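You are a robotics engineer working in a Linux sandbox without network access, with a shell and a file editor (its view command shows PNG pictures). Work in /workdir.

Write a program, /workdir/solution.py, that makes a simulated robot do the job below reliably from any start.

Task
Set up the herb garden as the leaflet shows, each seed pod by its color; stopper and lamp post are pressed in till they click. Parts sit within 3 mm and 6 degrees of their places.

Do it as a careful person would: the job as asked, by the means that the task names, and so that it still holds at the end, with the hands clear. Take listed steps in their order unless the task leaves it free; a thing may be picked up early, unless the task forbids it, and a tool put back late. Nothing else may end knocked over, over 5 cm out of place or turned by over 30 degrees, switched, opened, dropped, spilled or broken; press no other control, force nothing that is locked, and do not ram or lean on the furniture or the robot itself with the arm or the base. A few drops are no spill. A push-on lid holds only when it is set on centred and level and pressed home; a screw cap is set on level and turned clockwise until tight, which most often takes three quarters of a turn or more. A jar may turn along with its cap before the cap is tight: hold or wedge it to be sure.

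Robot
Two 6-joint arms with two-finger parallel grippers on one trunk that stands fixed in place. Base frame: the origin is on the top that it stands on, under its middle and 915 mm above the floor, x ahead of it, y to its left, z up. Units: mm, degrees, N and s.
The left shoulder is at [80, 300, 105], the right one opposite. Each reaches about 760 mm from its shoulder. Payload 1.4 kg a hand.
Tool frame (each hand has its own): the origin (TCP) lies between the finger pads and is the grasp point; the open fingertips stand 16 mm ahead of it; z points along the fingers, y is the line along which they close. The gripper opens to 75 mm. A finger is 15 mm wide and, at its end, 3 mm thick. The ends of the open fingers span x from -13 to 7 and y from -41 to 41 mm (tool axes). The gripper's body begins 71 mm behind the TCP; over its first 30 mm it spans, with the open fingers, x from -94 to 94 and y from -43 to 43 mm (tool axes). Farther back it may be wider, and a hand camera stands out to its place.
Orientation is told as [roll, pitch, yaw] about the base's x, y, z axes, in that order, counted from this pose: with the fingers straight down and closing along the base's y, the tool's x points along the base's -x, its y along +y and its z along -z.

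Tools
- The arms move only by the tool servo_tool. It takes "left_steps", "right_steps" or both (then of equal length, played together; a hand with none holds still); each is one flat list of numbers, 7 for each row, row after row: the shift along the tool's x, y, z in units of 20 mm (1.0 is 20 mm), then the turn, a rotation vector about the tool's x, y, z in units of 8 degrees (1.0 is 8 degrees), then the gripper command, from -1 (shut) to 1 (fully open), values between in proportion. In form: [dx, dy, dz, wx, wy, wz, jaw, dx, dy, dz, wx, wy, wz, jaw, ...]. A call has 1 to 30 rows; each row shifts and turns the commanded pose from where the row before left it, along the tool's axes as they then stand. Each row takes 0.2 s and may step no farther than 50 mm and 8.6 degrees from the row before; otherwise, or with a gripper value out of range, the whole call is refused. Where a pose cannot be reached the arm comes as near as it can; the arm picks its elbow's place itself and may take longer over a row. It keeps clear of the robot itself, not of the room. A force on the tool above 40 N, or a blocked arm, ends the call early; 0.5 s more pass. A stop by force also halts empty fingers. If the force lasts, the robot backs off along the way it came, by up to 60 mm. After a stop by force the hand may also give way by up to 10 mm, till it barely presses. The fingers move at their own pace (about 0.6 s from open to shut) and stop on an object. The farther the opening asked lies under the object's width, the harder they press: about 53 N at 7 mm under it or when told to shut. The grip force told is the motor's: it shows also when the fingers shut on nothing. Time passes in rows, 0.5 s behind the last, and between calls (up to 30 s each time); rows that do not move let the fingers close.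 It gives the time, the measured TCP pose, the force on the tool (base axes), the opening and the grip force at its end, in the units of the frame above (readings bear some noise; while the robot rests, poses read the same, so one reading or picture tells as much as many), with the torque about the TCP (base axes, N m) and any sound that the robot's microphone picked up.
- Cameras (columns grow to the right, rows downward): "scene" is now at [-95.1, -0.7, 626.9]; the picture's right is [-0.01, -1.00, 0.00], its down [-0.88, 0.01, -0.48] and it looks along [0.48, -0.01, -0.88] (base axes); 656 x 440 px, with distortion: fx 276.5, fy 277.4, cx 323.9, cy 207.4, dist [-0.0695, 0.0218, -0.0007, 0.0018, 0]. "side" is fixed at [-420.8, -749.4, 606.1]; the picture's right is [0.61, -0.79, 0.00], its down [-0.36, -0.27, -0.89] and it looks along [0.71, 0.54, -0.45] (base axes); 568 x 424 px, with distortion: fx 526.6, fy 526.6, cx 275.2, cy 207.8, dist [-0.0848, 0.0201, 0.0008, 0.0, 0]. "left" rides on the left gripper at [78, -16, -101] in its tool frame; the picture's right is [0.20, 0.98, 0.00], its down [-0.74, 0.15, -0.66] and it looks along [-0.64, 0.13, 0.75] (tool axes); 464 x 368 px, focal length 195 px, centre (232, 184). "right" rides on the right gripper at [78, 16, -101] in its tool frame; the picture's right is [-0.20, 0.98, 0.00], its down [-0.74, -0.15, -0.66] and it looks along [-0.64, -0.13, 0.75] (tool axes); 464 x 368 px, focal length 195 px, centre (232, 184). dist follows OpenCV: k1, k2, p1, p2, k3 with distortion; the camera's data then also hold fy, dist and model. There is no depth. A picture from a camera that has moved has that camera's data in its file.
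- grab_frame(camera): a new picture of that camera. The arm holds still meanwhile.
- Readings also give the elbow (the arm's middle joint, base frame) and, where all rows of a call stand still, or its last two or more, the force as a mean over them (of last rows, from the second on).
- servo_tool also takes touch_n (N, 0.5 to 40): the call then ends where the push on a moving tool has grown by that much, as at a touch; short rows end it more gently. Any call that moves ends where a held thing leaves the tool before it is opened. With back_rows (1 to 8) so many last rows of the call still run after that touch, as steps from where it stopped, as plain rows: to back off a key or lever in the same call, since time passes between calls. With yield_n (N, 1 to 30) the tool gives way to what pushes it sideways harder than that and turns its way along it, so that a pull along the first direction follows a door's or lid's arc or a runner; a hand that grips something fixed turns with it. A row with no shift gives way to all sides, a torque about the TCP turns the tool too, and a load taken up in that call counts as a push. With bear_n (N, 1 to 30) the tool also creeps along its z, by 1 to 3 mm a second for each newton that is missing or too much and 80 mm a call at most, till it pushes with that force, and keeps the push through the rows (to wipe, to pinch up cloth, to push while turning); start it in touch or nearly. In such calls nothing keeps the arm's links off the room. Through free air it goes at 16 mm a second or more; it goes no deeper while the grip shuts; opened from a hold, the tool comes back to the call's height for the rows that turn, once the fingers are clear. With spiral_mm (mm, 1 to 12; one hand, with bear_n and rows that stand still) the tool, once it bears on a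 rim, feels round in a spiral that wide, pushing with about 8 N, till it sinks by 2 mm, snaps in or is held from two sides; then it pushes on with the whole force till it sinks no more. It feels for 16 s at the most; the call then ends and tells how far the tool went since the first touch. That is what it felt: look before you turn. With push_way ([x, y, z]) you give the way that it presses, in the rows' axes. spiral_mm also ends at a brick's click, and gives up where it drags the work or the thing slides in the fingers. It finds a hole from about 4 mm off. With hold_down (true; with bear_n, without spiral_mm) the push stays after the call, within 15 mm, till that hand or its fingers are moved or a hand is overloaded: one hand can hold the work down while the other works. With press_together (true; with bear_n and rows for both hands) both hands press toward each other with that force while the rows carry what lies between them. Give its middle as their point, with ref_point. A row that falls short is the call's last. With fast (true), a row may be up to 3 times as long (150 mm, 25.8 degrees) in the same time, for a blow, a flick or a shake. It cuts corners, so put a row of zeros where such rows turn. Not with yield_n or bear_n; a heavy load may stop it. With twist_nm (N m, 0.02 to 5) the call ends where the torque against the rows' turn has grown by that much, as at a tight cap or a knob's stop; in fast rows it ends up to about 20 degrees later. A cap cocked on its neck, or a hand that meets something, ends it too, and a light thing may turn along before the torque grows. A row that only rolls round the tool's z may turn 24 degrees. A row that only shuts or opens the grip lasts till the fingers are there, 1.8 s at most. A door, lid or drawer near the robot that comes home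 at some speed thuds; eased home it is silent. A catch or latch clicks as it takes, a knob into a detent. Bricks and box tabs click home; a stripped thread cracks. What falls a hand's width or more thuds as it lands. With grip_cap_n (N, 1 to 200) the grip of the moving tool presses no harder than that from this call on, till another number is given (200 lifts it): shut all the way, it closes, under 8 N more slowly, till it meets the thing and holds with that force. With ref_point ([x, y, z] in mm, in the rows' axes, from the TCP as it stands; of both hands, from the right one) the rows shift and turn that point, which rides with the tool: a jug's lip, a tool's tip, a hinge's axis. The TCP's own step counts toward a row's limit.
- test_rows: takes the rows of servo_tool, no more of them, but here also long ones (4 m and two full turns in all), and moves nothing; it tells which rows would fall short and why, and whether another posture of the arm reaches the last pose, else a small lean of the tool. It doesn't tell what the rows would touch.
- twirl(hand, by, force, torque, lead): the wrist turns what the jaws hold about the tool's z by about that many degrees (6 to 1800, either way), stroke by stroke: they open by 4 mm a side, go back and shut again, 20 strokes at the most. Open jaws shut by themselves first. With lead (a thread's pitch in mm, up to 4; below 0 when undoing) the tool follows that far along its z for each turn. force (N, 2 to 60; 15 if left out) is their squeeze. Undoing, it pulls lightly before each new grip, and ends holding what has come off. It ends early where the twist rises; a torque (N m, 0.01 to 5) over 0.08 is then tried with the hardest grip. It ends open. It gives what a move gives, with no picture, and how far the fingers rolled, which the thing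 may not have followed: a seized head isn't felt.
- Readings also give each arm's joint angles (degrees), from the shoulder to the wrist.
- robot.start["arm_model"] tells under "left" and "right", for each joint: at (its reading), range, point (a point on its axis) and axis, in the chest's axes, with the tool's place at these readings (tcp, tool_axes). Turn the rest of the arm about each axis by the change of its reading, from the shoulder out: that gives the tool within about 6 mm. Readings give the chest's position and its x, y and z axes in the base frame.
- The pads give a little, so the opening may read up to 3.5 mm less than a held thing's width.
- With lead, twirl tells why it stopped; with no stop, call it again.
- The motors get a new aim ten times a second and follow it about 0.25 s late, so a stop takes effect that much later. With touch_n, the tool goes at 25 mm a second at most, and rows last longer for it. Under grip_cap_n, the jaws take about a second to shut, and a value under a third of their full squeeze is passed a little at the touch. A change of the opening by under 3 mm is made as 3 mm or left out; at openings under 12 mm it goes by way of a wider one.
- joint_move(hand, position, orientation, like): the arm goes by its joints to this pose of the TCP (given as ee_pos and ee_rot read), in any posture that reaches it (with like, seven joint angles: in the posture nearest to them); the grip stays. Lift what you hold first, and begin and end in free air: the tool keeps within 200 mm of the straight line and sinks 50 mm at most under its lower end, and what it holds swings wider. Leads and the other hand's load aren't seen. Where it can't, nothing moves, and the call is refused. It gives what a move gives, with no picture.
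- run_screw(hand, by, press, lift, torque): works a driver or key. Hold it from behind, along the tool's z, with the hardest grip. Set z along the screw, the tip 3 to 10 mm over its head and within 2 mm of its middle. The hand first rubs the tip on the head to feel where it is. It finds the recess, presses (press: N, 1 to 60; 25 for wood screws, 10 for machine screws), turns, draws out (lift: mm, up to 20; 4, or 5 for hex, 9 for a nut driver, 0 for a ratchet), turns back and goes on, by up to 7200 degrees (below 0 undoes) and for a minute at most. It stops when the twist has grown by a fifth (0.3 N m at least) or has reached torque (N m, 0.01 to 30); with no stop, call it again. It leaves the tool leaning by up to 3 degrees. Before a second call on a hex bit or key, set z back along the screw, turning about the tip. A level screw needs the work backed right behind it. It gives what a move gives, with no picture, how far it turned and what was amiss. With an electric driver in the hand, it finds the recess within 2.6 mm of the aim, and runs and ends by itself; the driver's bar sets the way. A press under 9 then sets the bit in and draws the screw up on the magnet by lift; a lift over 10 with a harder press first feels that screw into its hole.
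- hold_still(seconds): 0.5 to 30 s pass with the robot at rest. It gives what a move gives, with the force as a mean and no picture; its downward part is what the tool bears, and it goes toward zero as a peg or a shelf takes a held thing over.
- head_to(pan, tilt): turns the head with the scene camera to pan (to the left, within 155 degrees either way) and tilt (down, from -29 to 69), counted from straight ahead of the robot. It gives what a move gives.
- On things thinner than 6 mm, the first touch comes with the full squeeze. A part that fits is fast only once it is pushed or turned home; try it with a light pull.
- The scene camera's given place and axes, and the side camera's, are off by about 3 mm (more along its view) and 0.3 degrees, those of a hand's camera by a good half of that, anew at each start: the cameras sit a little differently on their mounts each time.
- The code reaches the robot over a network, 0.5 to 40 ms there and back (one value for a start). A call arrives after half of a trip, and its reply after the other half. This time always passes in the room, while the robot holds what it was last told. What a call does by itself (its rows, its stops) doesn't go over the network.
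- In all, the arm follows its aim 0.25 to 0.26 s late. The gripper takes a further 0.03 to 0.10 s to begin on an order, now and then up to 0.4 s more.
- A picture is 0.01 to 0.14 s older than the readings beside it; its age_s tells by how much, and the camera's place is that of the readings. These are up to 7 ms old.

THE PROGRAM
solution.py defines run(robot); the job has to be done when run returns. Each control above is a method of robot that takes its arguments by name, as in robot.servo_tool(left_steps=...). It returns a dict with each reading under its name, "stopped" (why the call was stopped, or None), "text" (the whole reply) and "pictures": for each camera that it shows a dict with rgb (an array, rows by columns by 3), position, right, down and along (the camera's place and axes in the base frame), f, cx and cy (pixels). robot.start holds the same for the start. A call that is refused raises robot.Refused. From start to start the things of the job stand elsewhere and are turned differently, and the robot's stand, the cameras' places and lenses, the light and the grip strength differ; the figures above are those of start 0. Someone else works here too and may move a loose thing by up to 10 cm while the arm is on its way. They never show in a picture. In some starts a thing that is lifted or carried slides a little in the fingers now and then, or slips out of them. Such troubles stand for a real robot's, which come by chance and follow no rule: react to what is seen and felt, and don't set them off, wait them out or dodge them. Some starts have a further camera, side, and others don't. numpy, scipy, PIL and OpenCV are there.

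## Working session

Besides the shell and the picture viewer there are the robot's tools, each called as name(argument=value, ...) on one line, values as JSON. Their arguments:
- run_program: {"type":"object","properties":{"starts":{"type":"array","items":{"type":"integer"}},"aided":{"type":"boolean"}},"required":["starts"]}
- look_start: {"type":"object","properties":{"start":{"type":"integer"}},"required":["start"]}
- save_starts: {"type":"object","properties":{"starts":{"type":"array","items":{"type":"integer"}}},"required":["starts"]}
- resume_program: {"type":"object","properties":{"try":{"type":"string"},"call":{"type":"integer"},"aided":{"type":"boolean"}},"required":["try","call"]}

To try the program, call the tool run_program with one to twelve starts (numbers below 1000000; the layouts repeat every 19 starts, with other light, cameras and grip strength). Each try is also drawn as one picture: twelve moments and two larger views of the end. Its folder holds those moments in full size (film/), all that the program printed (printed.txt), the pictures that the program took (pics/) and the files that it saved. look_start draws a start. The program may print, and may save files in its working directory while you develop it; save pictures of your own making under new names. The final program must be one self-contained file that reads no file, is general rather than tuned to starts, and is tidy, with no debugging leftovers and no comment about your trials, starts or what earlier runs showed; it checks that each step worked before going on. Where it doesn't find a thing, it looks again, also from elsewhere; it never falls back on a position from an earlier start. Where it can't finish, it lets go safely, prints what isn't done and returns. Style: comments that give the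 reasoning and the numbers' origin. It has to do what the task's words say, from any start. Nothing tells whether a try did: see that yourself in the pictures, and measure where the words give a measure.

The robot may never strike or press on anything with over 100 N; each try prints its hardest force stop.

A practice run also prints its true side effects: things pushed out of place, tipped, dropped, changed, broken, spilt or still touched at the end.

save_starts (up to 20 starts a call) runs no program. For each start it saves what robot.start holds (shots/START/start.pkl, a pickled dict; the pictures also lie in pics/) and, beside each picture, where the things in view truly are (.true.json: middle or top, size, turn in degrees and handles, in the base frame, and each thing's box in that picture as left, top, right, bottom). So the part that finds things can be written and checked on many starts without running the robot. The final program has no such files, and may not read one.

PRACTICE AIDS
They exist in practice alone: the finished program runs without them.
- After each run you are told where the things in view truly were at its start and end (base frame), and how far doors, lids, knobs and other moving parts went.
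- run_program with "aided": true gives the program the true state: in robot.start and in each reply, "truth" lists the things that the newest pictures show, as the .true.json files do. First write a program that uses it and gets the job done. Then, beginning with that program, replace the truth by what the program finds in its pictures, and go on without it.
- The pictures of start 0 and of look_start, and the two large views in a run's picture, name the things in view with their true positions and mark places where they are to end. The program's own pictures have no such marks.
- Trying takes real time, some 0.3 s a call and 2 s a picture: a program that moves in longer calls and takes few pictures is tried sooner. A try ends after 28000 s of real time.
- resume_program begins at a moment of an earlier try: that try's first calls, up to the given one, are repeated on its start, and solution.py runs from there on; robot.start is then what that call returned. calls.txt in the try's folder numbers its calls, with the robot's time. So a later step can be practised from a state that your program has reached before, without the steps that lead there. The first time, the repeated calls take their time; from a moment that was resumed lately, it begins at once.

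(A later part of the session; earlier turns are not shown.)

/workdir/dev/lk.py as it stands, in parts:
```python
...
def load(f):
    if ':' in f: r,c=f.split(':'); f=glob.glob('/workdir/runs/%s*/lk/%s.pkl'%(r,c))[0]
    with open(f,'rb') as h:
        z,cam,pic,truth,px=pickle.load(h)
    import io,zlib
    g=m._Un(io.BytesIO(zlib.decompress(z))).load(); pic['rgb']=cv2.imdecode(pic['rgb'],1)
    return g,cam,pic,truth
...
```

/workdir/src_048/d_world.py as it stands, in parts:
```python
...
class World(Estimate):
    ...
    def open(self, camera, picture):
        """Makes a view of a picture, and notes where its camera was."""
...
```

```bash
cd /workdir && cat src/d_world.py
```

```text
# ----------------------------------------------------------------- the world

def spreads(shift, height, tilt, yaw):
    """Standard deviations for the six ways in which a pose can be off."""
    return np.array([shift, shift, height, tilt, tilt, yaw], float)


SWAY = spreads(1.6, 1.6, .4, .4)  # the part of a hand's error that changes with the posture
SHOVE = spreads(8, 0, 0, 5)  # the tank slides at 2 or 3 N, so a part that meets it may push it so far
TRAYS = 'mat', 'board'


class Node:
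    """A frame whose pose within its parent is estimated: a thing, a hand or a camera."""

    def __init__(self, name, slot, parent, local):
        self.name, self.slot, self.parent, self.local = name, slot, parent, local
        self.blocks = SHAPES.get(name, [])
        self.round = name.split()[-1] in ('pod', 'dome', 'stopper', 'dipstick')
        self.located = False
        self.home = None  # where it stood loose before it was lifted
        self.slack = None  # spreads and axes of a shift that may have happened unseen
        self.basis = np.eye(6)  # turns the node's six unknowns into a step of its pose

    def shift(self, step):
        self.local = self.local @ nudge(step)

    @property
    def pose(self):
        return self.local if self.parent is None else self.parent.pose @ self.local

    @property
    def place(self):
        return self.pose[:3, 3]

    @property
    def lineage(self):
        """The node and all that it rides on."""
        return [self] + (self.parent.lineage if self.parent else [])

    @property
    def radius(self):
        return max(length(block.rim).max() for block in self.blocks)


class Joints(Node):
    """An arm's tool frame. Its six unknowns are the errors of the joints' readings."""

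    def __init__(self, name, slot, parent, local):
        super().__init__(name, slot, parent, local)
        self.arm, self.errors, self.read = None, np.zeros(6), local

    def shift(self, step):
        """Adds to the errors, and follows the arm's present readings."""
        self.errors = self.errors + step
        self.local, jacobian, _ = self.arm.forward(self.arm.joints + self.errors)
        self.basis = np.kron(np.eye(2), self.local[:3, :3].T) @ jacobian


class Estimate:
    """A Kalman filter over a tree of frames. Its state is a small step of each."""

    def __init__(self):
        self.nodes, self.covariance = [], np.zeros((0, 0))

    def add(self, name, parent=None, local=np.eye(4), spread=np.zeros(6), kind=Node):
        """Makes a node, with six more unknowns."""
        count = len(self.covariance)
        self.nodes.append(kind(name, slice(count, count + 6), parent, local))
        self.covariance = np.pad(self.covariance, (0, 6))
        self.loosen(self.nodes[-1], spread)
        return self.nodes[-1]

    def loosen(self, node, spread, axes=np.eye(4)):
        """Admits that a node may have moved, along axes given in its own frame."""
        step = adjoint(axes) * spread
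        self.covariance[node.slot, node.slot] += step @ step.T

    def fade(self, node, share):
        """Keeps only a share of what is known of a node's step from its parent."""
        node.local = nudge(share * six(node.local))
        self.covariance[node.slot] *= share
        self.covariance[:, node.slot] *= share

    def put(self, node, parent, local, spread):
        """Forgets a node's pose and begins anew."""
        self.fade(node, 0)
        node.parent, node.local, node.located = parent, local, True
        self.loosen(node, spread)

    def save(self):
        """All that is known, so that a fit can be tried and taken back."""
        return self.covariance.copy(), [dict(vars(node)) for node in self.nodes]

    def restore(self, saved):
        self.covariance = saved[0].copy()
        for node, state in zip(self.nodes, saved[1]):
            vars(node).update(state)

    def relative(self, node, other):
        """How the state moves a node against another, in the node's own axes."""
        rows, back = np.zeros((6, len(self.covariance))), inv(node.pose)
        for sign, chain in ((1, node.lineage), (-1, other.lineage if other else [])):
            for link in chain:
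                rows[:, link.slot] += sign * adjoint(back @ link.pose) @ link.basis
        return rows

    def doubt(self, node, other):
        """The standard deviations of a node's pose against another."""
        rows = self.relative(node, other)
        return np.sqrt(np.diag(rows @ self.covariance @ rows.T).clip(0))

    def attach(self, node, parent):
        """From now on a node rides with another."""
        change = np.eye(len(self.covariance))
        change[node.slot] = self.relative(node, parent)
        self.covariance = change @ self.covariance @ change.T
        node.parent, node.local = parent, inv(parent.pose) @ node.pose if parent else node.pose

    def update(self, rows, noise, information, evidence):
        """Takes in evidence on rows @ state + noise, given in information form."""
        prior = rows @ self.covariance @ rows.T + noise
        gain = self.covariance @ rows.T @ inv(np.eye(len(rows)) + information @ prior)
        step = gain @ evidence
        self.covariance -= gain @ information @ rows @ self.covariance
        self.covariance = (self.covariance + self.covariance.T) / 2
        for node in self.nodes:
            node.shift(step[node.slot])

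    def constrain(self, node, other, mark, other_mark, spread):
        """Takes in that a frame marked on a node meets one marked on another, along its own axes."""
        information = np.diag(1 / np.square(spread))
        offset = six(inv(node.pose @ mark) @ other.pose @ other_mark)
        rows = adjoint(inv(mark)) @ self.relative(node, other)
        self.update(rows, np.zeros((6, 6)), information, information @ offset)


class World(Estimate):
    """Where the things, hands and cameras are, as far as the pictures have shown."""

    def __init__(self, start, arms):
        super().__init__()
        self.arms, self.random = arms, np.random.default_rng(0)
        self.told, self.cameras, self.hands, self.counter = {}, {}, {}, {}
        self.told['scene'] = self.add('told')
        # The cameras' errors are the ones that the robot's description gives.
        self.cameras['scene'] = self.add('camera', self.told['scene'], spread=spreads(2.5, 4, .3, .3))
        self.mounts = {}
        for side, arm in arms.items():
            self.hands[side] = self.add('hand', self.add_joints(arm), spread=SWAY)
            self.mounts[side] = inv(arm.read) @ View(start['pictures'][side]).told
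            self.cameras[side] = self.add('camera', self.hands[side], self.mounts[side], spreads(1.4, 2.2, .2, .2))
        self.things = [self.add(name) for name in [*SHAPES, *['dome'] * 4]]

    def add_joints(self, arm):
        """Adds an arm with its lasting errors, whose kinds and sizes were fitted to many pictures.

        It stands tipped back and sags at the shoulder. Each joint reads off by a constant,
        and a shift of the whole arm makes up for that where the TCP is straight ahead.
        """
        foot = frame(arm.pivots[0])
        stand = self.add('stand', None, foot @ frame(turn=(0, -1, 0)) @ inv(foot))
        joints = self.told[arm.side] = self.add('joints', stand, arm.pose, kind=Joints)
        joints.arm = arm
        joints.shift(np.array([0, .85, .15, 0, 0, 0]))
        ahead = hand_pose((400, arm.pivots[0, 1], 110), 0, 0)
        errors = np.zeros((len(self.covariance), 6))
        errors[joints.slot] = np.diag([.6, .3, .4, 2.8, 2, 3.2])
        errors[stand.slot][:3] = -arm.forward(arm.solve(ahead)[0])[1][:3] @ errors[joints.slot]
        self.covariance += errors @ errors.T
        self.loosen(stand, spreads(2.5, 2, .35, .1), frame(ahead[:3, 3]))
        return joints

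    def __getitem__(self, name):
        return next(thing for thing in self.things if thing.name == name)

    @property
    def known(self):
        return [thing for thing in self.things if thing.located]

    def riders(self, thing):
        """A thing and all that has been put into it."""
        return [other for other in self.known if thing in other.lineage]

    def follow_arms(self):
        """Takes over the arms' readings. A hand's error drifts as the arm travels."""
        for side, arm in self.arms.items():
            way = six(inv(self.told[side].read) @ arm.pose)
            self.told[side].read = arm.pose
            self.told[side].shift(0)
            share = np.exp(-(length(way[:3]) + 4 * length(way[3:])) / 400)  # it is new after 400 mm or 100 degrees
            self.fade(self.hands[side], share)
            self.loosen(self.hands[side], SWAY * np.sqrt(1 - share ** 2))

    def joints_for(self, side, poses):
        """The joint angles to be read when a hand truly has these poses, and the misses."""
        arm, told = self.arms[side], self.told[side]
        true, miss = arm.solve(inv(told.parent.pose) @ poses @ inv(self.hands[side].local), spare=-3)
        read, further = arm.solve(arm.forward(true - told.errors)[0])
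        return read, miss + further

    def hand_at(self, side, joints):
        """Where a hand truly is at these joint angles."""
        told = self.told[side]
        return told.parent.pose @ self.arms[side].forward(joints + told.errors)[0] @ self.hands[side].local

    def open(self, camera, picture):
        """Makes a view of a picture, and notes where its camera was."""
        view = View(picture)
        view.camera, view.name = self.cameras[camera], camera
        if camera == 'scene':
            self.told[camera].local = view.told
            self.loosen(view.camera, spreads(.2, .2, .03, .03))
        else:
            self.arms[camera].settle(view.told @ inv(self.mounts[camera]))
        self.follow_arms()
        # The counter's colour is read off wherever it lies bare and in sight.
        bare = np.mgrid[0:450:15, -600:600:15, :1].reshape(3, -1).T.astype(float)
        for thing in self.known:
            bare = bare[thing.blocks[0].distance(at(inv(thing.pose), bare)) > 15]
        bare = at(inv(view.camera.pose), bare)
        bare = bare[in_sight(view, self.screens(view), bare)]
        if len(bare) > 60 or camera not in self.counter:
            self.counter[camera] = np.median(view.image[view.lookup(view.pixels(bare))], 0)
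        view.counter = self.counter[camera]
        return view

    def robot_hulls(self, side, joints=None):
        """Corners of the convex pieces of an arm, as it stands or at these joint angles."""
        arm = self.arms[side]
        joints = arm.joints if joints is None else joints
        hand, pivots = self.hand_at(side, joints), arm.forward(joints)[2]
        ball = unit(np.array([way for way in itertools.product((-1., 0, 1), repeat=3) if any(way)]))
        links = [np.vstack([pivots[a] + radius * ball, pivots[b] + radius * ball])  # upper arm, forearm, wrist
                 for a, b, radius in ((0, 2, 55), (2, 3, 45), (3, 5, 45))]
        return [at(hand, hull) for hull in hand_hulls(arm.width, side)] + links

    def screens(self, view, apart=None):
        """What may hide things in a view, as planes in the camera's frame."""
        eye, found = view.camera.pose, []
        for side in self.arms:
            for hull in self.robot_hulls(side):
                planes = ConvexHull(at(inv(eye), hull)).equations * (1, 1, 1, -1)
                planes[:, 3] += 2  # the hull's own edge must not be taken for a thing's
                if (planes[:, 3] < 0).any():  # else the camera is inside it
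                    found.append((planes, 0))
        for thing in self.known:
            pose = inv(eye) @ thing.pose
            for block in thing.blocks:
                if block.solid and thing is not apart:
                    normals = block.planes[:, :3] @ pose[:3, :3].T
                    found.append((np.c_[normals, block.planes[:, 3] + normals @ pose[:3, 3]], 1.5 + 2 * block.bevel))
        return found

    def outline(self, view, thing):
        """What a view should show of a thing."""
        return Outline(view, thing.blocks, inv(view.camera.pose) @ thing.pose, self.screens(view, thing))

    def observe(self, view):
        """Fits all things in a view: first the well known ones together, then the others singly."""
        tank = self['tank']
        loose = [thing for thing in self.known if thing.slack or self.doubt(thing, tank)[:2].max() > 3]
        settled = [thing for thing in self.known if thing not in loose]
        slacks = [(self.hands[view.name], 3 * SWAY, np.eye(4))] if view.name in self.hands else []
        self.weigh(view, settled, slacks + [(tank, SHOVE, np.eye(4))] * (tank in settled))
        for thing in sorted(loose, key=lambda thing: -thing.radius):
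            self.weigh(view, [thing], [(thing, *thing.slack)] if thing.slack else [])

    def weigh(self, view, things, slacks):
        """Fits things, and lets a node be farther off than thought if they then fit clearly better.

        Two fits to the same edges differ by a few hundredths, so .06 is a true gain.
        """
        before = self.save()
        self.align(view, things)
        for node, spread, axes in slacks:
            score, fits, best = view.score(*things), dict(view.fits), self.save()
            if node in fits or not node.blocks:
                self.restore(before)
                self.loosen(node, spread, axes)
                if self.align(view, things) and view.score(*things) > score + .06:
                    note('      weigh', node.name, '%.2f -> %.2f' % (score, view.score(*things)))
                    continue
                self.restore(best)
                view.fits = fits

    def align(self, view, things, again=True):
        """Fits the outlines of things to a view's edges, learns from it and tells whether they fit."""
        outlines = {thing: self.outline(view, thing) for thing in things}
        outlines = {thing: line for thing, line in outlines.items() if line.weights.sum() > max(5, line.whole / 10)}
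        if not outlines:
            return False
        poses = [inv(view.camera.pose) @ thing.pose for thing in outlines]
        lines = list(outlines.values())
        # Each thing has seven unknowns: a step of its pose, and how far its edges seem
        # to lie outside it, as blur and glare make them do. A fit is never perfect, so
        # each view adds an error of its own, of about a tenth of a pixel.
        rows = np.vstack([np.pad(self.relative(thing, view.camera), ((0, 1), (0, 0))) for thing in outlines])
        noise = np.diag(np.concatenate([[*[.08 + .1 * pose[2, 3] / view.focal[0]] * 3, .1, .1, .1, .25]
                                        for pose in poses]) ** 2)
        prior = rows @ self.covariance @ rows.T + noise
        steps = self.guess(view, lines, prior)
        moved = max(length(line.motion @ step[:6]).mean() for line, step in zip(lines, steps))
        for width in (1.8, 1.2, .8):  # how many pixels from the outline an edge still counts
            information, evidence = np.zeros_like(prior), np.zeros_like(steps)
            matches = []
            for line, pose, step in zip(lines, poses, steps):
                line.place(pose @ nudge(step[:6]))
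                slope = np.c_[(line.normals[:, None] @ line.motion)[:, 0], np.ones(len(line.points))]
                places, strengths = view.crossings(line, round(2 * width) + 1)
                matches.append((slope, places + (slope[:, :6] @ step[:6])[:, None], strengths))
            for _ in range(4):
                for i, (line, (slope, places, strengths)) in enumerate(zip(lines, matches)):
                    misses = places - (slope @ steps[i])[:, None]
                    pull = strengths / (1 + (misses / width) ** 2) ** 2
                    best = np.arange(len(pull)), pull.argmax(1)
                    weights = line.weights * pull[best]
                    # An edge is placed to 0.3 pixels, but a long one no better than 40 points.
                    weights *= min(1, 40 / max(weights.sum(), 1)) / .3 ** 2
                    information[7 * i:7 * i + 7, 7 * i:7 * i + 7] = slope.T @ (weights[:, None] * slope)
                    evidence[i] = slope.T @ (weights * places[best])
                steps = prior @ np.linalg.solve(np.eye(len(prior)) + information @ prior, evidence.ravel())
                steps = steps.reshape(-1, 7)
        fits = {thing: (np.average(view.edginess(line, line.pixels, 1), weights=line.weights), line.weights.sum())
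                for thing, line in outlines.items()}
        view.fits.update(fits)
        if not view.confirms(*things):
            return False  # any few that seem to fit do so by chance
        trusted = np.repeat([score > FAINT for score, _ in fits.values()], 7)
        covariance = self.covariance.copy()
        self.update(rows, noise, information * trusted, evidence.ravel() * trusted)
        if again and moved > 3:
            # What hides what has changed with so long a step: fit once more from here.
            self.covariance = covariance
            return self.align(view, things, again=False)
        return True

    def guess(self, view, lines, prior):
        """The steps that put outlines roughly on their edges, found by trying many."""
        sizes, ways = np.linalg.eigh(prior)
        root = ways * np.sqrt(sizes.clip(0))
        motions = [line.motion @ root[7 * i:7 * i + 6] for i, line in enumerate(lines)]
        # Only the few ways that shift pixels noticeably need to be tried.
        flow = np.concatenate(motions).reshape(-1, len(root))
        shifts, ways = np.linalg.eigh(flow.T @ flow / len(flow) * 2)
        ways = ways[:, shifts > .4 ** 2][:, -6:]
        if not ways.size:
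            return np.zeros((len(lines), 7))
        reach = np.sqrt(shifts[-ways.shape[1]:])
        tries = self.random.normal(size=(int(np.clip(150 * np.prod(reach.clip(1)), 150, 2500)), len(reach))) * 1.3
        tries[0] = 0
        for blur in (3, 2, 1, 1):  # from coarse to fine, each round varies the eight best
            if blur == 1 or reach[-1] > blur:
                score = -(tries ** 2).sum(1) / 2
                total = sum(line.weights.sum() for line in lines)
                for line, motion in zip(lines, motions):
                    pixels = line.pixels + np.moveaxis(motion @ ways @ tries.T, -1, 0)
                    score += view.likeness(line, pixels, blur) @ line.weights * min(1, 30 / total)
                best = tries[np.argsort(-score)[:8]]
                jitter = self.random.normal(size=(30, *best.shape)) * np.minimum(.6 * blur / reach, .5)
                tries = np.vstack([best, *(best + jitter)])
        return (root @ ways @ best[0]).reshape(-1, 7)

    def rate(self, view, thing, poses):
        """For each of some poses of a thing: how clearly its edges show, summed, and over how many points."""
        back, screens = inv(view.camera.pose), self.screens(view, thing)
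        lines = [Outline(view, thing.blocks, back @ pose, screens) for pose in poses]
        return np.array([(view.edginess(line, line.pixels, 1) @ line.weights, line.weights.sum()) for line in lines])

    def support(self, places):
        """The height at which a loose thing stands at each of these places."""
        heights = np.zeros(len(places))
        for tray in self.known:
            if tray.name in TRAYS:
                within = at(inv(tray.pose), np.c_[places[:, :2], 3 + 0 * heights])
                heights[tray.blocks[0].distance(within) < 0] = TRAY_TOP
        return heights

    def search(self, view, thing, centre, reach):
        """The likeliest upright pose of a thing within reach of a place, and its score."""
        back = inv(view.camera.pose)
        blocks = thing.blocks + [block.moved(at(inv(thing.pose), rider.place))
                                 for rider in self.riders(thing) if rider is not thing for block in rider.blocks]
        yaw, swing = (yaw_of(thing.pose), 40) if thing.located else (0, 90)
        scale = length(at(back, centre)) / view.focal[0]  # mm a pixel
        coarse = int(np.clip(thing.radius / scale / 10, 1, 5))  # a large thing can be found in a blurred picture
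        step = 1.6 * coarse * scale
        turn = 0 if thing.round else min(np.degrees(step / thing.radius), 12)
        grid = np.arange(-reach, reach, step)
        tries = np.array(list(itertools.product(grid, grid, np.arange(-swing, swing, turn) if turn else [0])))
        tries = tries[length(tries[:, :2]) < reach] + (*centre[:2], yaw)
        jitter = np.array([step, step, turn]) / 2
        others = [other for other in self.known if thing not in other.lineage and other.name not in TRAYS
                  and other.parent not in self.hands.values()]
        for blur in (coarse, (coarse + 1) // 2, 1, 1):
            feet = np.c_[tries[:, :2], self.support(tries) * (thing.name not in TRAYS)]
            # It stands between the robot and the leaflet, and not within something else.
            keep = (feet[:, 0] > 100) & (feet[:, 0] < BACK + 20) & view.shows(at(back, feet))
            for other in others:
                body = other.blocks[0]
                keep &= body.distance(at(inv(other.pose), feet) * (1, 1, 0) + body.top * UP) > 6
            tries, feet = tries[keep], feet[keep]
            if not len(tries):
                return None, 0
            # An outline changes slowly with the pose, so tries that lie near share one.
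            scores, near = np.zeros(len(tries)), scale * view.focal[0] / 4
            _, groups = np.unique(np.round(tries / (near, near, 20)), axis=0, return_inverse=True)
            for group in range(groups.max() + 1):
                chosen = np.flatnonzero(groups == group)
                middle = back @ flat(*feet[chosen].mean(0), tries[chosen, 2].mean())
                line = Outline(view, blocks, middle)
                line.keep(slice(None, None, 1 + len(line.points) // (60 if blur > 1 else 150)))
                line.place(middle)
                spin = np.exp(1j * np.radians(tries[chosen, 2:])) * (line.points[:, 0] + 1j * line.points[:, 1])
                turned = np.stack(np.broadcast_arrays(spin.real, spin.imag, line.points[:, 2]), -1)
                points = at(back, turned + feet[chosen, None])
                likeness = view.likeness(line, view.pixels(points), blur) * view.shows(points)
                scores[chosen] = likeness @ line.weights / line.weights.sum()
            order = np.argsort(-scores)[:25]
            found = flat(*feet[order[0]], tries[order[0], 2]), scores[order[0]]
            tries = np.vstack([tries[order], *(tries[order] + self.random.normal(size=(25, len(order), 3)) * jitter)])
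            jitter = jitter / 2
        return found
```

```bash
cd /workdir && cat > dev/t94.py <<'E'
import glob,pickle,numpy as np,collections,sys
from multiprocessing import Pool
def scan(d):
    out=[];last=None
    for n in sorted(int(x.split('/')[-1][:-4]) for x in glob.glob(d+'/lk/*.pkl')):
        try: z=pickle.load(open('%s/lk/%d.pkl'%(d,n),'rb'))
        except Exception: continue
        T=z[3] or []
        for t in T:
            if 'dome' in t['name'] and t['tilt']>35:
                p=min((x for x in T if 'seed' in x['name']),key=lambda x:np.hypot(*(np.array(x['centre'][:2])-t['centre'][:2])),default=None)
                out.append((d[5:],n,z[1],t['tilt'],t['yaw'],tuple(t['centre']),tuple(t['foot_top_z']),p and tuple(np.array(t['centre'])-p['centre'])))
    return out
if __name__=='__main__':
    R=sum(Pool(8).map(scan,sorted(d for d in glob.glob('runs/0[345]*') if int(d[5:8])>=30)),[])
    pickle.dump(R,open('dev/t94.pkl','wb'))
    g=collections.OrderedDict()
    for r in R: g.setdefault((r[0],r[3],r[5]),[]).append(r)
    for k,v in g.items(): print(k[0],'tilt',k[1],'yaw',v[0][4],'c',k[2],v[0][6],'rel',np.array(v[0][7]).tolist(),[(x[1],x[2][0]) for x in v][:6],len(v))
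E
nproc; timeout 250 python dev/t94.py | cut -c1-220 | tail -90
```

```text
2
038_start122 tilt 172 yaw -15.0 c (262.0, 97.0, 130.0) (113.0, 147.0) rel [-1.0, -1.0, 69.0] [(614, 'r')] 1
038_start122 tilt 169 yaw -22.0 c (358.0, -464.0, 57.0) (40.0, 74.0) rel [89.0, -423.0, -4.0] [(617, 'r')] 1
038_start122 tilt 90 yaw -68.0 c (348.0, -506.0, 24.0) (7.0, 41.0) rel [79.0, -465.0, -37.0] [(623, 'r'), (625, 'r'), (627, 'r'), (629, 'r')] 4
038_start122 tilt 90 yaw -72.0 c (347.0, -505.0, 24.0) (7.0, 41.0) rel [78.0, -464.0, -37.0] [(633, 'r')] 1
038_start122 tilt 90 yaw -72.0 c (347.0, -505.0, 63.0) (47.0, 80.0) rel [78.0, -464.0, 2.0] [(635, 'r')] 1
038_start122 tilt 90 yaw -27.0 c (265.0, 95.0, 123.0) (105.0, 141.0) rel [2.0, -3.0, 62.0] [(638, 'r')] 1
038_start122 tilt 89 yaw -25.0 c (262.0, 96.0, 108.0) (90.0, 126.0) rel [-1.0, -2.0, 47.0] [(640, 'r')] 1
038_start122 tilt 89 yaw -25.0 c (263.0, 96.0, 100.0) (82.0, 118.0) rel [0.0, -2.0, 39.0] [(644, 'r')] 1
038_start122 tilt 102 yaw -60.0 c (264.0, 100.0, 92.0) (70.0, 114.0) rel [1.0, 1.0, 31.0] [(648, 'r'), (651, 'l'), (654, 'r'), (657, 'l')] 4
038_start123 tilt 172 yaw -75.0 c (370.0, -285.0, 23.0) (6.0, 39.0) rel [105.0, -224.0, -38.0] [(360, 'r'), (362, 'r'), (366, 'r'), (368, 'r'), (370, 'r'), (372, 'r')] 23
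038_start123 tilt 172 yaw -75.0 c (371.0, -285.0, 23.0) (6.0, 39.0) rel [107.0, -226.0, -38.0] [(436, 'r'), (438, 'r'), (443, 'r'), (445, 'r'), (447, 'r'), (449, 'r')] 30
038_start123 tilt 178 yaw -77.0 c (370.0, -287.0, 23.0) (9.0, 38.0) rel [106.0, -228.0, -38.0] [(534, 'r')] 1
038_start123 tilt 178 yaw -77.0 c (370.0, -287.0, 61.0) (47.0, 76.0) rel [106.0, -228.0, 0.0] [(536, 'r')] 1
038_start123 tilt 178 yaw -9.0 c (260.0, -70.0, 124.0) (109.0, 138.0) rel [-4.0, -11.0, 63.0] [(538, 'r')] 1
038_start123 tilt 179 yaw -8.0 c (260.0, -66.0, 108.0) (94.0, 123.0) rel [-4.0, -7.0, 47.0] [(540, 'r')] 1
038_start123 tilt 179 yaw -9.0 c (260.0, -64.0, 100.0) (85.0, 114.0) rel [-4.0, -5.0, 39.0] [(544, 'r')] 1
038_start123 tilt 172 yaw -12.0 c (265.0, -58.0, 90.0) (73.0, 106.0) rel [1.0, 1.0, 29.0] [(548, 'r'), (551, 'l'), (557, 'r'), (559, 'r'), (564, 'r')] 5
038_start123 tilt 172 yaw -12.0 c (263.0, -61.0, 128.0) (111.0, 145.0) rel [-1.0, -2.0, 67.0] [(566, 'r')] 1
038_start123 tilt 178 yaw -20.0 c (379.0, -289.0, 53.0) (39.0, 68.0) rel [115.0, -230.0, -8.0] [(568, 'r')] 1
038_start123 tilt 172 yaw -20.0 c (376.0, -285.0, 23.0) (6.0, 39.0) rel [112.0, -226.0, -38.0] [(574, 'r'), (576, 'r')] 2
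038_start123 tilt 174 yaw -26.0 c (374.0, -285.0, 23.0) (7.0, 39.0) rel [110.0, -226.0, -38.0] [(581, 'r')] 1
038_start123 tilt 174 yaw -26.0 c (375.0, -285.0, 65.0) (50.0, 81.0) rel [111.0, -226.0, 4.0] [(583, 'r')] 1
038_start123 tilt 175 yaw -48.0 c (260.0, -66.0, 124.0) (109.0, 139.0) rel [-4.0, -7.0, 63.0] [(585, 'r')] 1
038_start123 tilt 175 yaw -48.0 c (259.0, -64.0, 109.0) (94.0, 125.0) rel [-5.0, -5.0, 48.0] [(587, 'r')] 1
038_start123 tilt 174 yaw -48.0 c (260.0, -63.0, 101.0) (86.0, 116.0) rel [-4.0, -4.0, 40.0] [(591, 'r')] 1
038_start123 tilt 170 yaw -40.0 c (264.0, -58.0, 90.0) (73.0, 107.0) rel [0.0, 1.0, 29.0] [(595, 'r'), (598, 'l'), (604, 'r'), (606, 'r'), (611, 'r')] 5
038_start123 tilt 170 yaw -40.0 c (263.0, -60.0, 131.0) (114.0, 148.0) rel [-1.0, -1.0, 70.0] [(613, 'r')] 1
038_start123 tilt 162 yaw -48.0 c (379.0, -284.0, 52.0) (32.0, 71.0) rel [115.0, -225.0, -9.0] [(615, 'r')] 1
038_start123 tilt 172 yaw -49.0 c (373.0, -277.0, 23.0) (6.0, 39.0) rel [109.0, -218.0, -38.0] [(621, 'r'), (623, 'r')] 2
038_start123 tilt 178 yaw -46.0 c (373.0, -277.0, 24.0) (9.0, 38.0) rel [109.0, -218.0, -37.0] [(627, 'r')] 1
038_start123 tilt 178 yaw -46.0 c (374.0, -277.0, 64.0) (50.0, 79.0) rel [110.0, -218.0, 3.0] [(629, 'r')] 1
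038_start123 tilt 178 yaw 7.0 c (260.0, -67.0, 122.0) (107.0, 136.0) rel [-4.0, -8.0, 61.0] [(631, 'r')] 1
038_start123 tilt 178 yaw 7.0 c (261.0, -65.0, 109.0) (94.0, 124.0) rel [-3.0, -6.0, 48.0] [(633, 'r')] 1
038_start123 tilt 178 yaw 7.0 c (261.0, -63.0, 99.0) (85.0, 114.0) rel [-3.0, -4.0, 38.0] [(637, 'r')] 1
038_start123 tilt 178 yaw 7.0 c (261.0, -64.0, 98.0) (84.0, 113.0) rel [-3.0, -5.0, 37.0] [(641, 'r')] 1
038_start123 tilt 172 yaw 5.0 c (264.0, -58.0, 90.0) (73.0, 106.0) rel [0.0, 1.0, 29.0] [(645, 'r'), (648, 'l'), (654, 'r'), (656, 'r'), (660, 'r')] 5
038_start123 tilt 172 yaw 5.0 c (264.0, -59.0, 130.0) (114.0, 147.0) rel [0.0, 0.0, 69.0] [(662, 'r')] 1
038_start123 tilt 176 yaw -4.0 c (378.0, -282.0, 55.0) (40.0, 70.0) rel [114.0, -223.0, -6.0] [(664, 'r')] 1
038_start123 tilt 172 yaw -3.0 c (379.0, -272.0, 23.0) (6.0, 39.0) rel [115.0, -213.0, -38.0] [(670, 'r'), (672, 'r')] 2
038_start123 tilt 171 yaw -5.0 c (379.0, -273.0, 23.0) (7.0, 39.0) rel [115.0, -214.0, -38.0] [(676, 'r')] 1
038_start123 tilt 171 yaw -5.0 c (381.0, -273.0, 61.0) (45.0, 78.0) rel [117.0, -214.0, 0.0] [(678, 'r')] 1
038_start123 tilt 171 yaw 48.0 c (259.0, -65.0, 122.0) (106.0, 139.0) rel [-5.0, -6.0, 61.0] [(680, 'r')] 1
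038_start123 tilt 170 yaw 48.0 c (261.0, -63.0, 108.0) (91.0, 125.0) rel [-3.0, -4.0, 47.0] [(682, 'r')] 1
038_start123 tilt 174 yaw 47.0 c (264.0, -60.0, 93.0) (78.0, 109.0) rel [0.0, -1.0, 32.0] [(687, 'r')] 1
038_start123 tilt 171 yaw 48.0 c (262.0, -61.0, 99.0) (83.0, 116.0) rel [-2.0, -2.0, 38.0] [(690, 'r')] 1
038_start123 tilt 177 yaw 45.0 c (263.0, -60.0, 90.0) (75.0, 105.0) rel [-1.0, -1.0, 29.0] [(694, 'r'), (697, 'l')] 2
038_start128 tilt 121 yaw -93.0 c (334.0, -370.0, 25.0) (3.0, 47.0) rel [41.0, -331.0, -36.0] [(330, 'r'), (332, 'r'), (336, 'r'), (338, 'r'), (340, 'r'), (342, 'r')] 33
038_start128 tilt 120 yaw -83.0 c (330.0, -371.0, 26.0) (4.0, 48.0) rel [37.0, -332.0, -35.0] [(426, 'r')] 1
038_start128 tilt 120 yaw -83.0 c (330.0, -371.0, 65.0) (43.0, 88.0) rel [37.0, -332.0, 4.0] [(428, 'r')] 1
038_start128 tilt 107 yaw -45.0 c (286.0, -43.0, 125.0) (104.0, 146.0) rel [-7.0, -4.0, 64.0] [(430, 'r')] 1
038_start128 tilt 123 yaw -42.0 c (287.0, -43.0, 110.0) (87.0, 132.0) rel [-6.0, -4.0, 49.0] [(432, 'r')] 1
038_start128 tilt 123 yaw -41.0 c (285.0, -44.0, 106.0) (84.0, 129.0) rel [-8.0, -5.0, 45.0] [(435, 'r')] 1
038_start128 tilt 172 yaw 57.0 c (418.0, 48.0, 14.0) (-3.0, 30.0) rel [76.0, 50.0, -47.0] [(439, 'r'), (442, 'l'), (445, 'r'), (448, 'l'), (454, 'r'), (456, 'r')] 41
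041_start200 tilt 172 yaw 146.0 c (263.0, 81.0, 85.0) (68.0, 101.0) rel [22.0, -30.0, 24.0] [(377, 'r'), (380, 'l'), (383, 'r'), (386, 'l'), (392, 'r'), (394, 'r')] 65
041_start209 tilt 172 yaw -96.0 c (292.0, 17.0, 85.0) (68.0, 101.0) rel [22.0, -27.0, 24.0] [(482, 'r'), (485, 'l'), (488, 'r'), (491, 'l'), (497, 'r'), (499, 'r')] 41
041_start210 tilt 90 yaw 112.0 c (404.0, 87.0, 15.0) (-5.0, 35.0) rel [91.0, -3.0, -46.0] [(416, 'r'), (419, 'l'), (422, 'r'), (425, 'l'), (431, 'r'), (433, 'r')] 41
042_start45 tilt 66 yaw -22.0 c (288.0, 34.0, 95.0) (73.0, 117.0) rel [3.0, 5.0, 34.0] [(1490, 'r'), (1492, 'r')] 2
048_start226 tilt 172 yaw -59.0 c (331.0, 88.0, 90.0) (73.0, 106.0) rel [0.0, -1.0, 29.0] [(363, 'r'), (366, 'l'), (373, 'r'), (375, 'r')] 4
048_start226 tilt 173 yaw -61.0 c (332.0, 87.0, 90.0) (74.0, 106.0) rel [1.0, -1.0, 29.0] [(379, 'r')] 1
048_start226 tilt 166 yaw -68.0 c (331.0, 88.0, 128.0) (109.0, 146.0) rel [-1.0, -1.0, 67.0] [(381, 'r')] 1
048_start226 tilt 171 yaw -66.0 c (289.0, -301.0, 52.0) (36.0, 69.0) rel [-3.0, -268.0, -9.0] [(383, 'r')] 1
048_start226 tilt 172 yaw -67.0 c (292.0, -296.0, 23.0) (6.0, 39.0) rel [0.0, -263.0, -38.0] [(390, 'r'), (392, 'r'), (449, 'r'), (451, 'r')] 4
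048_start226 tilt 177 yaw -67.0 c (292.0, -297.0, 23.0) (8.0, 38.0) rel [0.0, -264.0, -38.0] [(396, 'r')] 1
048_start226 tilt 177 yaw -67.0 c (290.0, -297.0, 66.0) (51.0, 81.0) rel [-2.0, -264.0, 5.0] [(398, 'r')] 1
048_start226 tilt 177 yaw -22.0 c (329.0, 88.0, 117.0) (102.0, 132.0) rel [-3.0, -1.0, 56.0] [(400, 'r')] 1
048_start226 tilt 177 yaw -22.0 c (328.0, 87.0, 108.0) (93.0, 123.0) rel [-4.0, -2.0, 47.0] [(402, 'r')] 1
048_start226 tilt 177 yaw -22.0 c (328.0, 86.0, 100.0) (85.0, 115.0) rel [-4.0, -3.0, 39.0] [(405, 'r')] 1
048_start226 tilt 177 yaw -22.0 c (327.0, 86.0, 122.0) (107.0, 137.0) rel [-4.0, -3.0, 61.0] [(411, 'r')] 1
048_start226 tilt 176 yaw -22.0 c (327.0, 86.0, 108.0) (93.0, 124.0) rel [-4.0, -3.0, 47.0] [(413, 'r')] 1
048_start226 tilt 176 yaw -22.0 c (327.0, 86.0, 97.0) (81.0, 112.0) rel [-4.0, -3.0, 36.0] [(415, 'r')] 1
048_start226 tilt 171 yaw -22.0 c (330.0, 89.0, 90.0) (73.0, 106.0) rel [-1.0, 1.0, 29.0] [(421, 'r'), (424, 'l'), (431, 'r'), (433, 'r')] 4
048_start226 tilt 172 yaw -18.0 c (329.0, 90.0, 90.0) (73.0, 106.0) rel [-2.0, 1.0, 29.0] [(438, 'r')] 1
048_start226 tilt 172 yaw -18.0 c (330.0, 91.0, 129.0) (112.0, 145.0) rel [-1.0, 2.0, 68.0] [(440, 'r')] 1
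048_start226 tilt 167 yaw -20.0 c (297.0, -301.0, 54.0) (36.0, 71.0) rel [5.0, -268.0, -7.0] [(442, 'r')] 1
048_start226 tilt 176 yaw -18.0 c (292.0, -297.0, 24.0) (8.0, 39.0) rel [0.0, -264.0, -37.0] [(455, 'r')] 1
048_start226 tilt 176 yaw -18.0 c (292.0, -297.0, 66.0) (50.0, 81.0) rel [0.0, -264.0, 5.0] [(457, 'r')] 1
048_start226 tilt 176 yaw 28.0 c (326.0, 87.0, 124.0) (109.0, 140.0) rel [-5.0, -2.0, 63.0] [(459, 'r')] 1
048_start226 tilt 176 yaw 28.0 c (327.0, 87.0, 106.0) (91.0, 122.0) rel [-4.0, -2.0, 45.0] [(461, 'r')] 1
048_start226 tilt 176 yaw 28.0 c (327.0, 85.0, 99.0) (83.0, 114.0) rel [-4.0, -4.0, 38.0] [(465, 'r')] 1
048_start226 tilt 180 yaw 28.0 c (329.0, 88.0, 90.0) (76.0, 104.0) rel [-1.0, 0.0, 29.0] [(472, 'r'), (475, 'l'), (482, 'r'), (484, 'r')] 4
048_start226 tilt 179 yaw 29.0 c (330.0, 88.0, 90.0) (76.0, 104.0) rel [0.0, 0.0, 29.0] [(491, 'r')] 1
048_start226 tilt 176 yaw 28.0 c (332.0, 90.0, 137.0) (121.0, 152.0) rel [2.0, 2.0, 76.0] [(493, 'r')] 1
048_start226 tilt 158 yaw 28.0 c (294.0, -302.0, 57.0) (38.0, 76.0) rel [2.0, -269.0, -4.0] [(495, 'r')] 1
048_start226 tilt 172 yaw 32.0 c (295.0, -296.0, 23.0) (6.0, 39.0) rel [3.0, -263.0, -38.0] [(502, 'r'), (504, 'r')] 2
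048_start226 tilt 172 yaw 28.0 c (295.0, -295.0, 23.0) (6.0, 39.0) rel [3.0, -262.0, -38.0] [(508, 'r')] 1
048_start226 tilt 172 yaw 28.0 c (295.0, -295.0, 65.0) (49.0, 82.0) rel [3.0, -262.0, 4.0] [(510, 'r')] 1
048_start226 tilt 172 yaw 74.0 c (326.0, 86.0, 117.0) (100.0, 133.0) rel [-4.0, -2.0, 56.0] [(512, 'r')] 1
048_start226 tilt 172 yaw 74.0 c (327.0, 86.0, 102.0) (85.0, 119.0) rel [-3.0, -2.0, 41.0] [(514, 'r')] 1
048_start226 tilt 172 yaw 74.0 c (327.0, 85.0, 97.0) (80.0, 114.0) rel [-3.0, -3.0, 36.0] [(518, 'r')] 1
048_start226 tilt 172 yaw 73.0 c (329.0, 87.0, 90.0) (73.0, 106.0) rel [-1.0, -1.0, 29.0] [(524, 'r'), (527, 'l')] 2
```

```bash
cd /workdir && cat src/c_view.py && sed -n 1,200p src/a_geometry.py | grep -n "def \|^[A-Z_]* =" && grep -n "def \|limits" src/e_arm.py
```

```text
# ------------------------------------------------------------------ pictures

# Colours in View.image's channels, less the counter's colour, which takes out the
# exposure and the colour cast. They are medians over pictures under many lights.
TONES = {'white': (0, -.09, -.14), 'black': (-1.2, -.05, -.12), 'slate': (-.6, -.06, -.12),
         'glass': (-.2, -.02, -.1), 'mat': (-.3, -.19, -.03), 'wood': (-.32, .22, .32),
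         'teal': (-.63, -.73, -.49), 'orange': (-.36, .35, .38), 'green': (-.76, -.5, .13),
         'red': (-.95, .87, .36), 'yellow': (-.33, .12, .65), 'purple': (-.74, .33, -.33),
         'blue': (-.7, -.36, -.51)}
# On its own edges an outline scores about .5. Laid anywhere else, it scores up to .2.
CHANCE, FAINT, CLEAR = .2, .25, .35


def blurred(image, sigma):
    return cv2.GaussianBlur(image, (0, 0), sigma)


class View:
    """A picture, prepared for finding edges and colours. Points are in the camera's frame."""

    def __init__(self, picture):
        self.told = from_axes(picture['position'], [picture['right'], picture['down'], picture['along']])
        self.focal = np.array([picture['f'], picture.get('fy', picture['f'])])
        self.centre = np.array([picture['cx'], picture['cy']]) - .5
        self.dist = picture.get('dist')
        self.size = np.array(picture['rgb'].shape[1::-1])
        # Logarithms make an edge equally strong in sun and shade. The three channels
        # are lightness, red against green, and yellow against blue.
        logs = np.log(blurred(picture['rgb'].astype(np.float32), .6) + 25)  # the 25 quiets the grain in the dark
        self.image = logs @ np.array([[.3, 1, .4], [.5, -1, .4], [.2, 0, -.8]], np.float32)
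        self.name = self.camera = self.counter = None  # the camera and the counter's colour, set by World.open
        self.maps = {}
        self.fits = {}  # for each fitted thing: how clearly its edges show, and how many points

    def score(self, *things):
        """By how much things fit better than by chance, which favours short outlines."""
        fits = np.array([self.fits[thing] for thing in things if thing in self.fits]).reshape(-1, 2)
        count = max(fits[:, 1].sum(), 1)
        return fits.prod(1).sum() / count - CHANCE - .7 / np.sqrt(count)

    def confirms(self, *things):
        return self.score(*things) > 0

    def refutes(self, *things):
        """Whether things fit badly although enough of their outlines is in sight."""
        return sum(self.fits[thing][1] for thing in things if thing in self.fits) > 40 and self.score(*things) < -.04

    def pixels(self, points):
        """Projects points, with OpenCV's lens model."""
        x, y = (points[..., i] / np.maximum(points[..., 2], 1) for i in (0, 1))
        if self.dist is not None:
            k1, k2, p1, p2, _ = self.dist
            r2 = np.minimum(x * x + y * y, 4)
            gain = 1 + k1 * r2 + k2 * r2 * r2
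            x, y = (x * gain + 2 * p1 * x * y + p2 * (r2 + 2 * x * x),
                    y * gain + 2 * p2 * x * y + p1 * (r2 + 2 * y * y))
        return np.stack([x, y], -1) * self.focal + self.centre

    def shows(self, points):
        """Which points lie within the picture."""
        pixels = self.pixels(points)
        return ((pixels > 4) & (pixels < self.size - 5)).all(-1) & (points[..., 2] > 20)

    def lookup(self, pixels):
        """Row and column of the nearest pixels, to index a map with."""
        index = np.clip(pixels + .5, 0, self.size - 1).astype(int)
        return index[..., 1], index[..., 0]

    def edge_map(self, blur):
        """How clearly an edge faces each of eight ways at each pixel; 0 on speckle."""
        if blur not in self.maps:
            image = blurred(self.image, blur / 2)
            dx, dy = (cv2.Sobel(image, -1, *way) * max(1, blur / 2) / 8 for way in ((1, 0), (0, 1)))
            rise = np.array([length(dx * np.cos(a) + dy * np.sin(a)) for a in np.arange(8) * np.pi / 8], np.float32)
            rise -= np.roll(rise, 4, 0)
            # A step of 4 % a pixel counts half, and no edge more than one, however strong.
            self.maps[blur] = np.array([blurred(layer / (abs(layer) + .04), blur * .7) for layer in rise])
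        return self.maps[blur]

    def tone_map(self, tone):
        """How well each pixel has a colour, from 0 to 1. Strong colours vary more."""
        if tone not in self.maps:
            mean = np.array(TONES[tone])
            spread = np.array([.35, 0, 0]) + np.array([0, 1, 1]) * (.07 + .25 * length(mean[1:]))
            self.maps[tone] = np.exp(-length((self.image - self.counter - mean) / spread) ** 2 / 2)
        return self.maps[tone]

    def edginess(self, outline, pixels, blur):
        """How clearly an edge runs along an outline at each of these pixels."""
        way = np.round(np.arctan2(outline.normals[:, 1], outline.normals[:, 0]) * 8 / np.pi).astype(int) % 8
        return self.edge_map(blur)[(way, *self.lookup(pixels))]

    def likeness(self, outline, pixels, blur):
        """How much the picture looks like an outline at these pixels, in edges and colour."""
        score = self.edginess(outline, pixels, blur)
        for tone in set(outline.tones) - {''}:
            own = outline.tones == tone
            step = (1 + blur) * outline.normals[own]
            inside, outside = (self.tone_map(tone)[self.lookup(pixels[..., own, :] + way * step)] for way in (-1, 1))
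            score[..., own] = score[..., own] * (.4 + .6 * inside) + .5 * (inside - outside) + .3 * (inside - .5)
        return score

    def crossings(self, outline, reach):
        """Offsets and strengths of the edges that cross the normals of an outline."""
        offsets = np.arange(-reach - 1, reach + 1.01, .5)
        normals, profile = outline.normals[:, None], 0
        for aside in (-1.2, 0, 1.2):  # a mean along the edge, against the grain
            grid = outline.pixels[:, None] + offsets[:, None] * normals + aside * normals[..., ::-1] * (1, -1)
            profile += cv2.remap(self.image, grid.astype(np.float32), None, cv2.INTER_CUBIC,
                                 borderMode=cv2.BORDER_REPLICATE) / 3
        change = profile[:, 2:] - profile[:, :-2]
        rise = length(change) * (change[..., 0] * outline.shades[:, None] <= 0)
        before, here, after = rise[:, :-2], rise[:, 1:-1], rise[:, 2:]
        peak = (here > before) & (here >= after) & (here > .015)
        # A parabola through three samples places the peak between them.
        places = offsets[2:-2] + (before - after) / 4 / np.where(peak, before - 2 * here + after, -1)
        return places, np.where(peak, here / (here + .05), 0)


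class Outline:
    """The edges of a shape that a camera can see, at a pose in the camera's frame."""

    def __init__(self, view, blocks, pose, screens=()):
        eye = inv(pose)[:3, 3]
        columns = []
        for block in blocks:
            points, along, out, shades = block.outline(eye)
            keep = np.ones(len(points), bool)
            for other in blocks:
                if other.solid and other is not block and not (block.hole and other.holds(block)):
                    keep &= ~behind(other.planes, eye, points, 1.5 + 2 * other.bevel)
            extra = np.full(len(points), block.spacing), np.full(len(points), block.tone or '', 'U8')
            columns.append([column[keep] for column in (points, along, out, shades, *extra)])
        self.view = view
        self.points, self.along, self.out, self.shades, self.spacings, self.tones = map(np.concatenate, zip(*columns))
        self.place(pose)
        self.whole = self.weights.sum()  # with nothing in the way
        if screens:
            self.keep(in_sight(view, screens, at(pose, self.points)))
            self.place(pose)

    def keep(self, chosen):
        """Drops all but the chosen points."""
        for name in ('points', 'along', 'out', 'shades', 'spacings', 'tones'):
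            setattr(self, name, getattr(self, name)[chosen])

    def place(self, pose):
        """Projects the points, and notes how their pixels move with a step of the pose."""
        seen = at(pose, self.points)
        self.pixels = self.view.pixels(seen)
        shift = np.stack([(self.view.pixels(seen + .1 * axis) - self.pixels) / .1 for axis in pose[:3, :3].T], -1)
        self.motion = np.concatenate([shift, np.radians(np.cross(self.points[:, None], shift))], -1)
        along, out = ((shift @ way[..., None])[..., 0] for way in (self.along, self.out))
        across = unit(along)[:, ::-1] * (1, -1)
        self.normals = across * np.sign((across * out).sum(1))[:, None]
        # Points less than 3 pixels apart tell much the same, so they share one weight.
        self.weights = np.minimum(length(along) * self.spacings / 3, 1)


def in_sight(view, screens, points):
    """Which points are in the picture and not hidden. A screen is (planes, depth)."""
    clear = view.shows(points)
    for planes, depth in screens:
        clear[clear] = ~behind(planes, np.zeros(3), points[clear], depth)
    return clear
24:UP = np.array([0., 0., 1.])
25:HAND_DOWN = np.diag([-1., 1., -1., 1.])  # the tool's axes at roll = pitch = yaw = 0
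32:def length(v):
36:def unit(v):
40:def frame(place=(0, 0, 0), turn=(0, 0, 0)):
48:def flat(x=0, y=0, z=0, yaw=0):
53:def from_axes(place, axes):
61:def six(pose):
67:def nudge(step):
72:def at(pose, points):
79:def skew(v):
84:def adjoint(pose):
90:def yaw_of(pose):
94:def wrap(angle):
98:def raised(pose, height):
102:def hand_pose(place, yaw, lean):
21:    def __init__(self, robot, side):
26:        self.limits = np.array(model['range'])[self.JOINTS].T
27:        self.limits[0, 2] = 33  # with a straighter elbow the wrist no longer follows its command
43:    def take(self, reply):
51:    def settle(self, read):
57:    def forward(self, joints):
68:    def solve(self, poses, spare=2.5):
84:        low, high = (-360, 360) if spare is None else self.limits + [[spare], [-spare]]
102:    def sweep(self, start, end):
106:        # Easing makes the longest row 1.6 times the mean, which is then still within a row's limits.
111:    def follow(self, path, push=None):
138:    def wind_up(self, point, force):
144:    def command(self, poses, **options):
169:    def sync(self):
179:    def grip(self, opening, **options):
188:    def set_jaw(self, opening):
```

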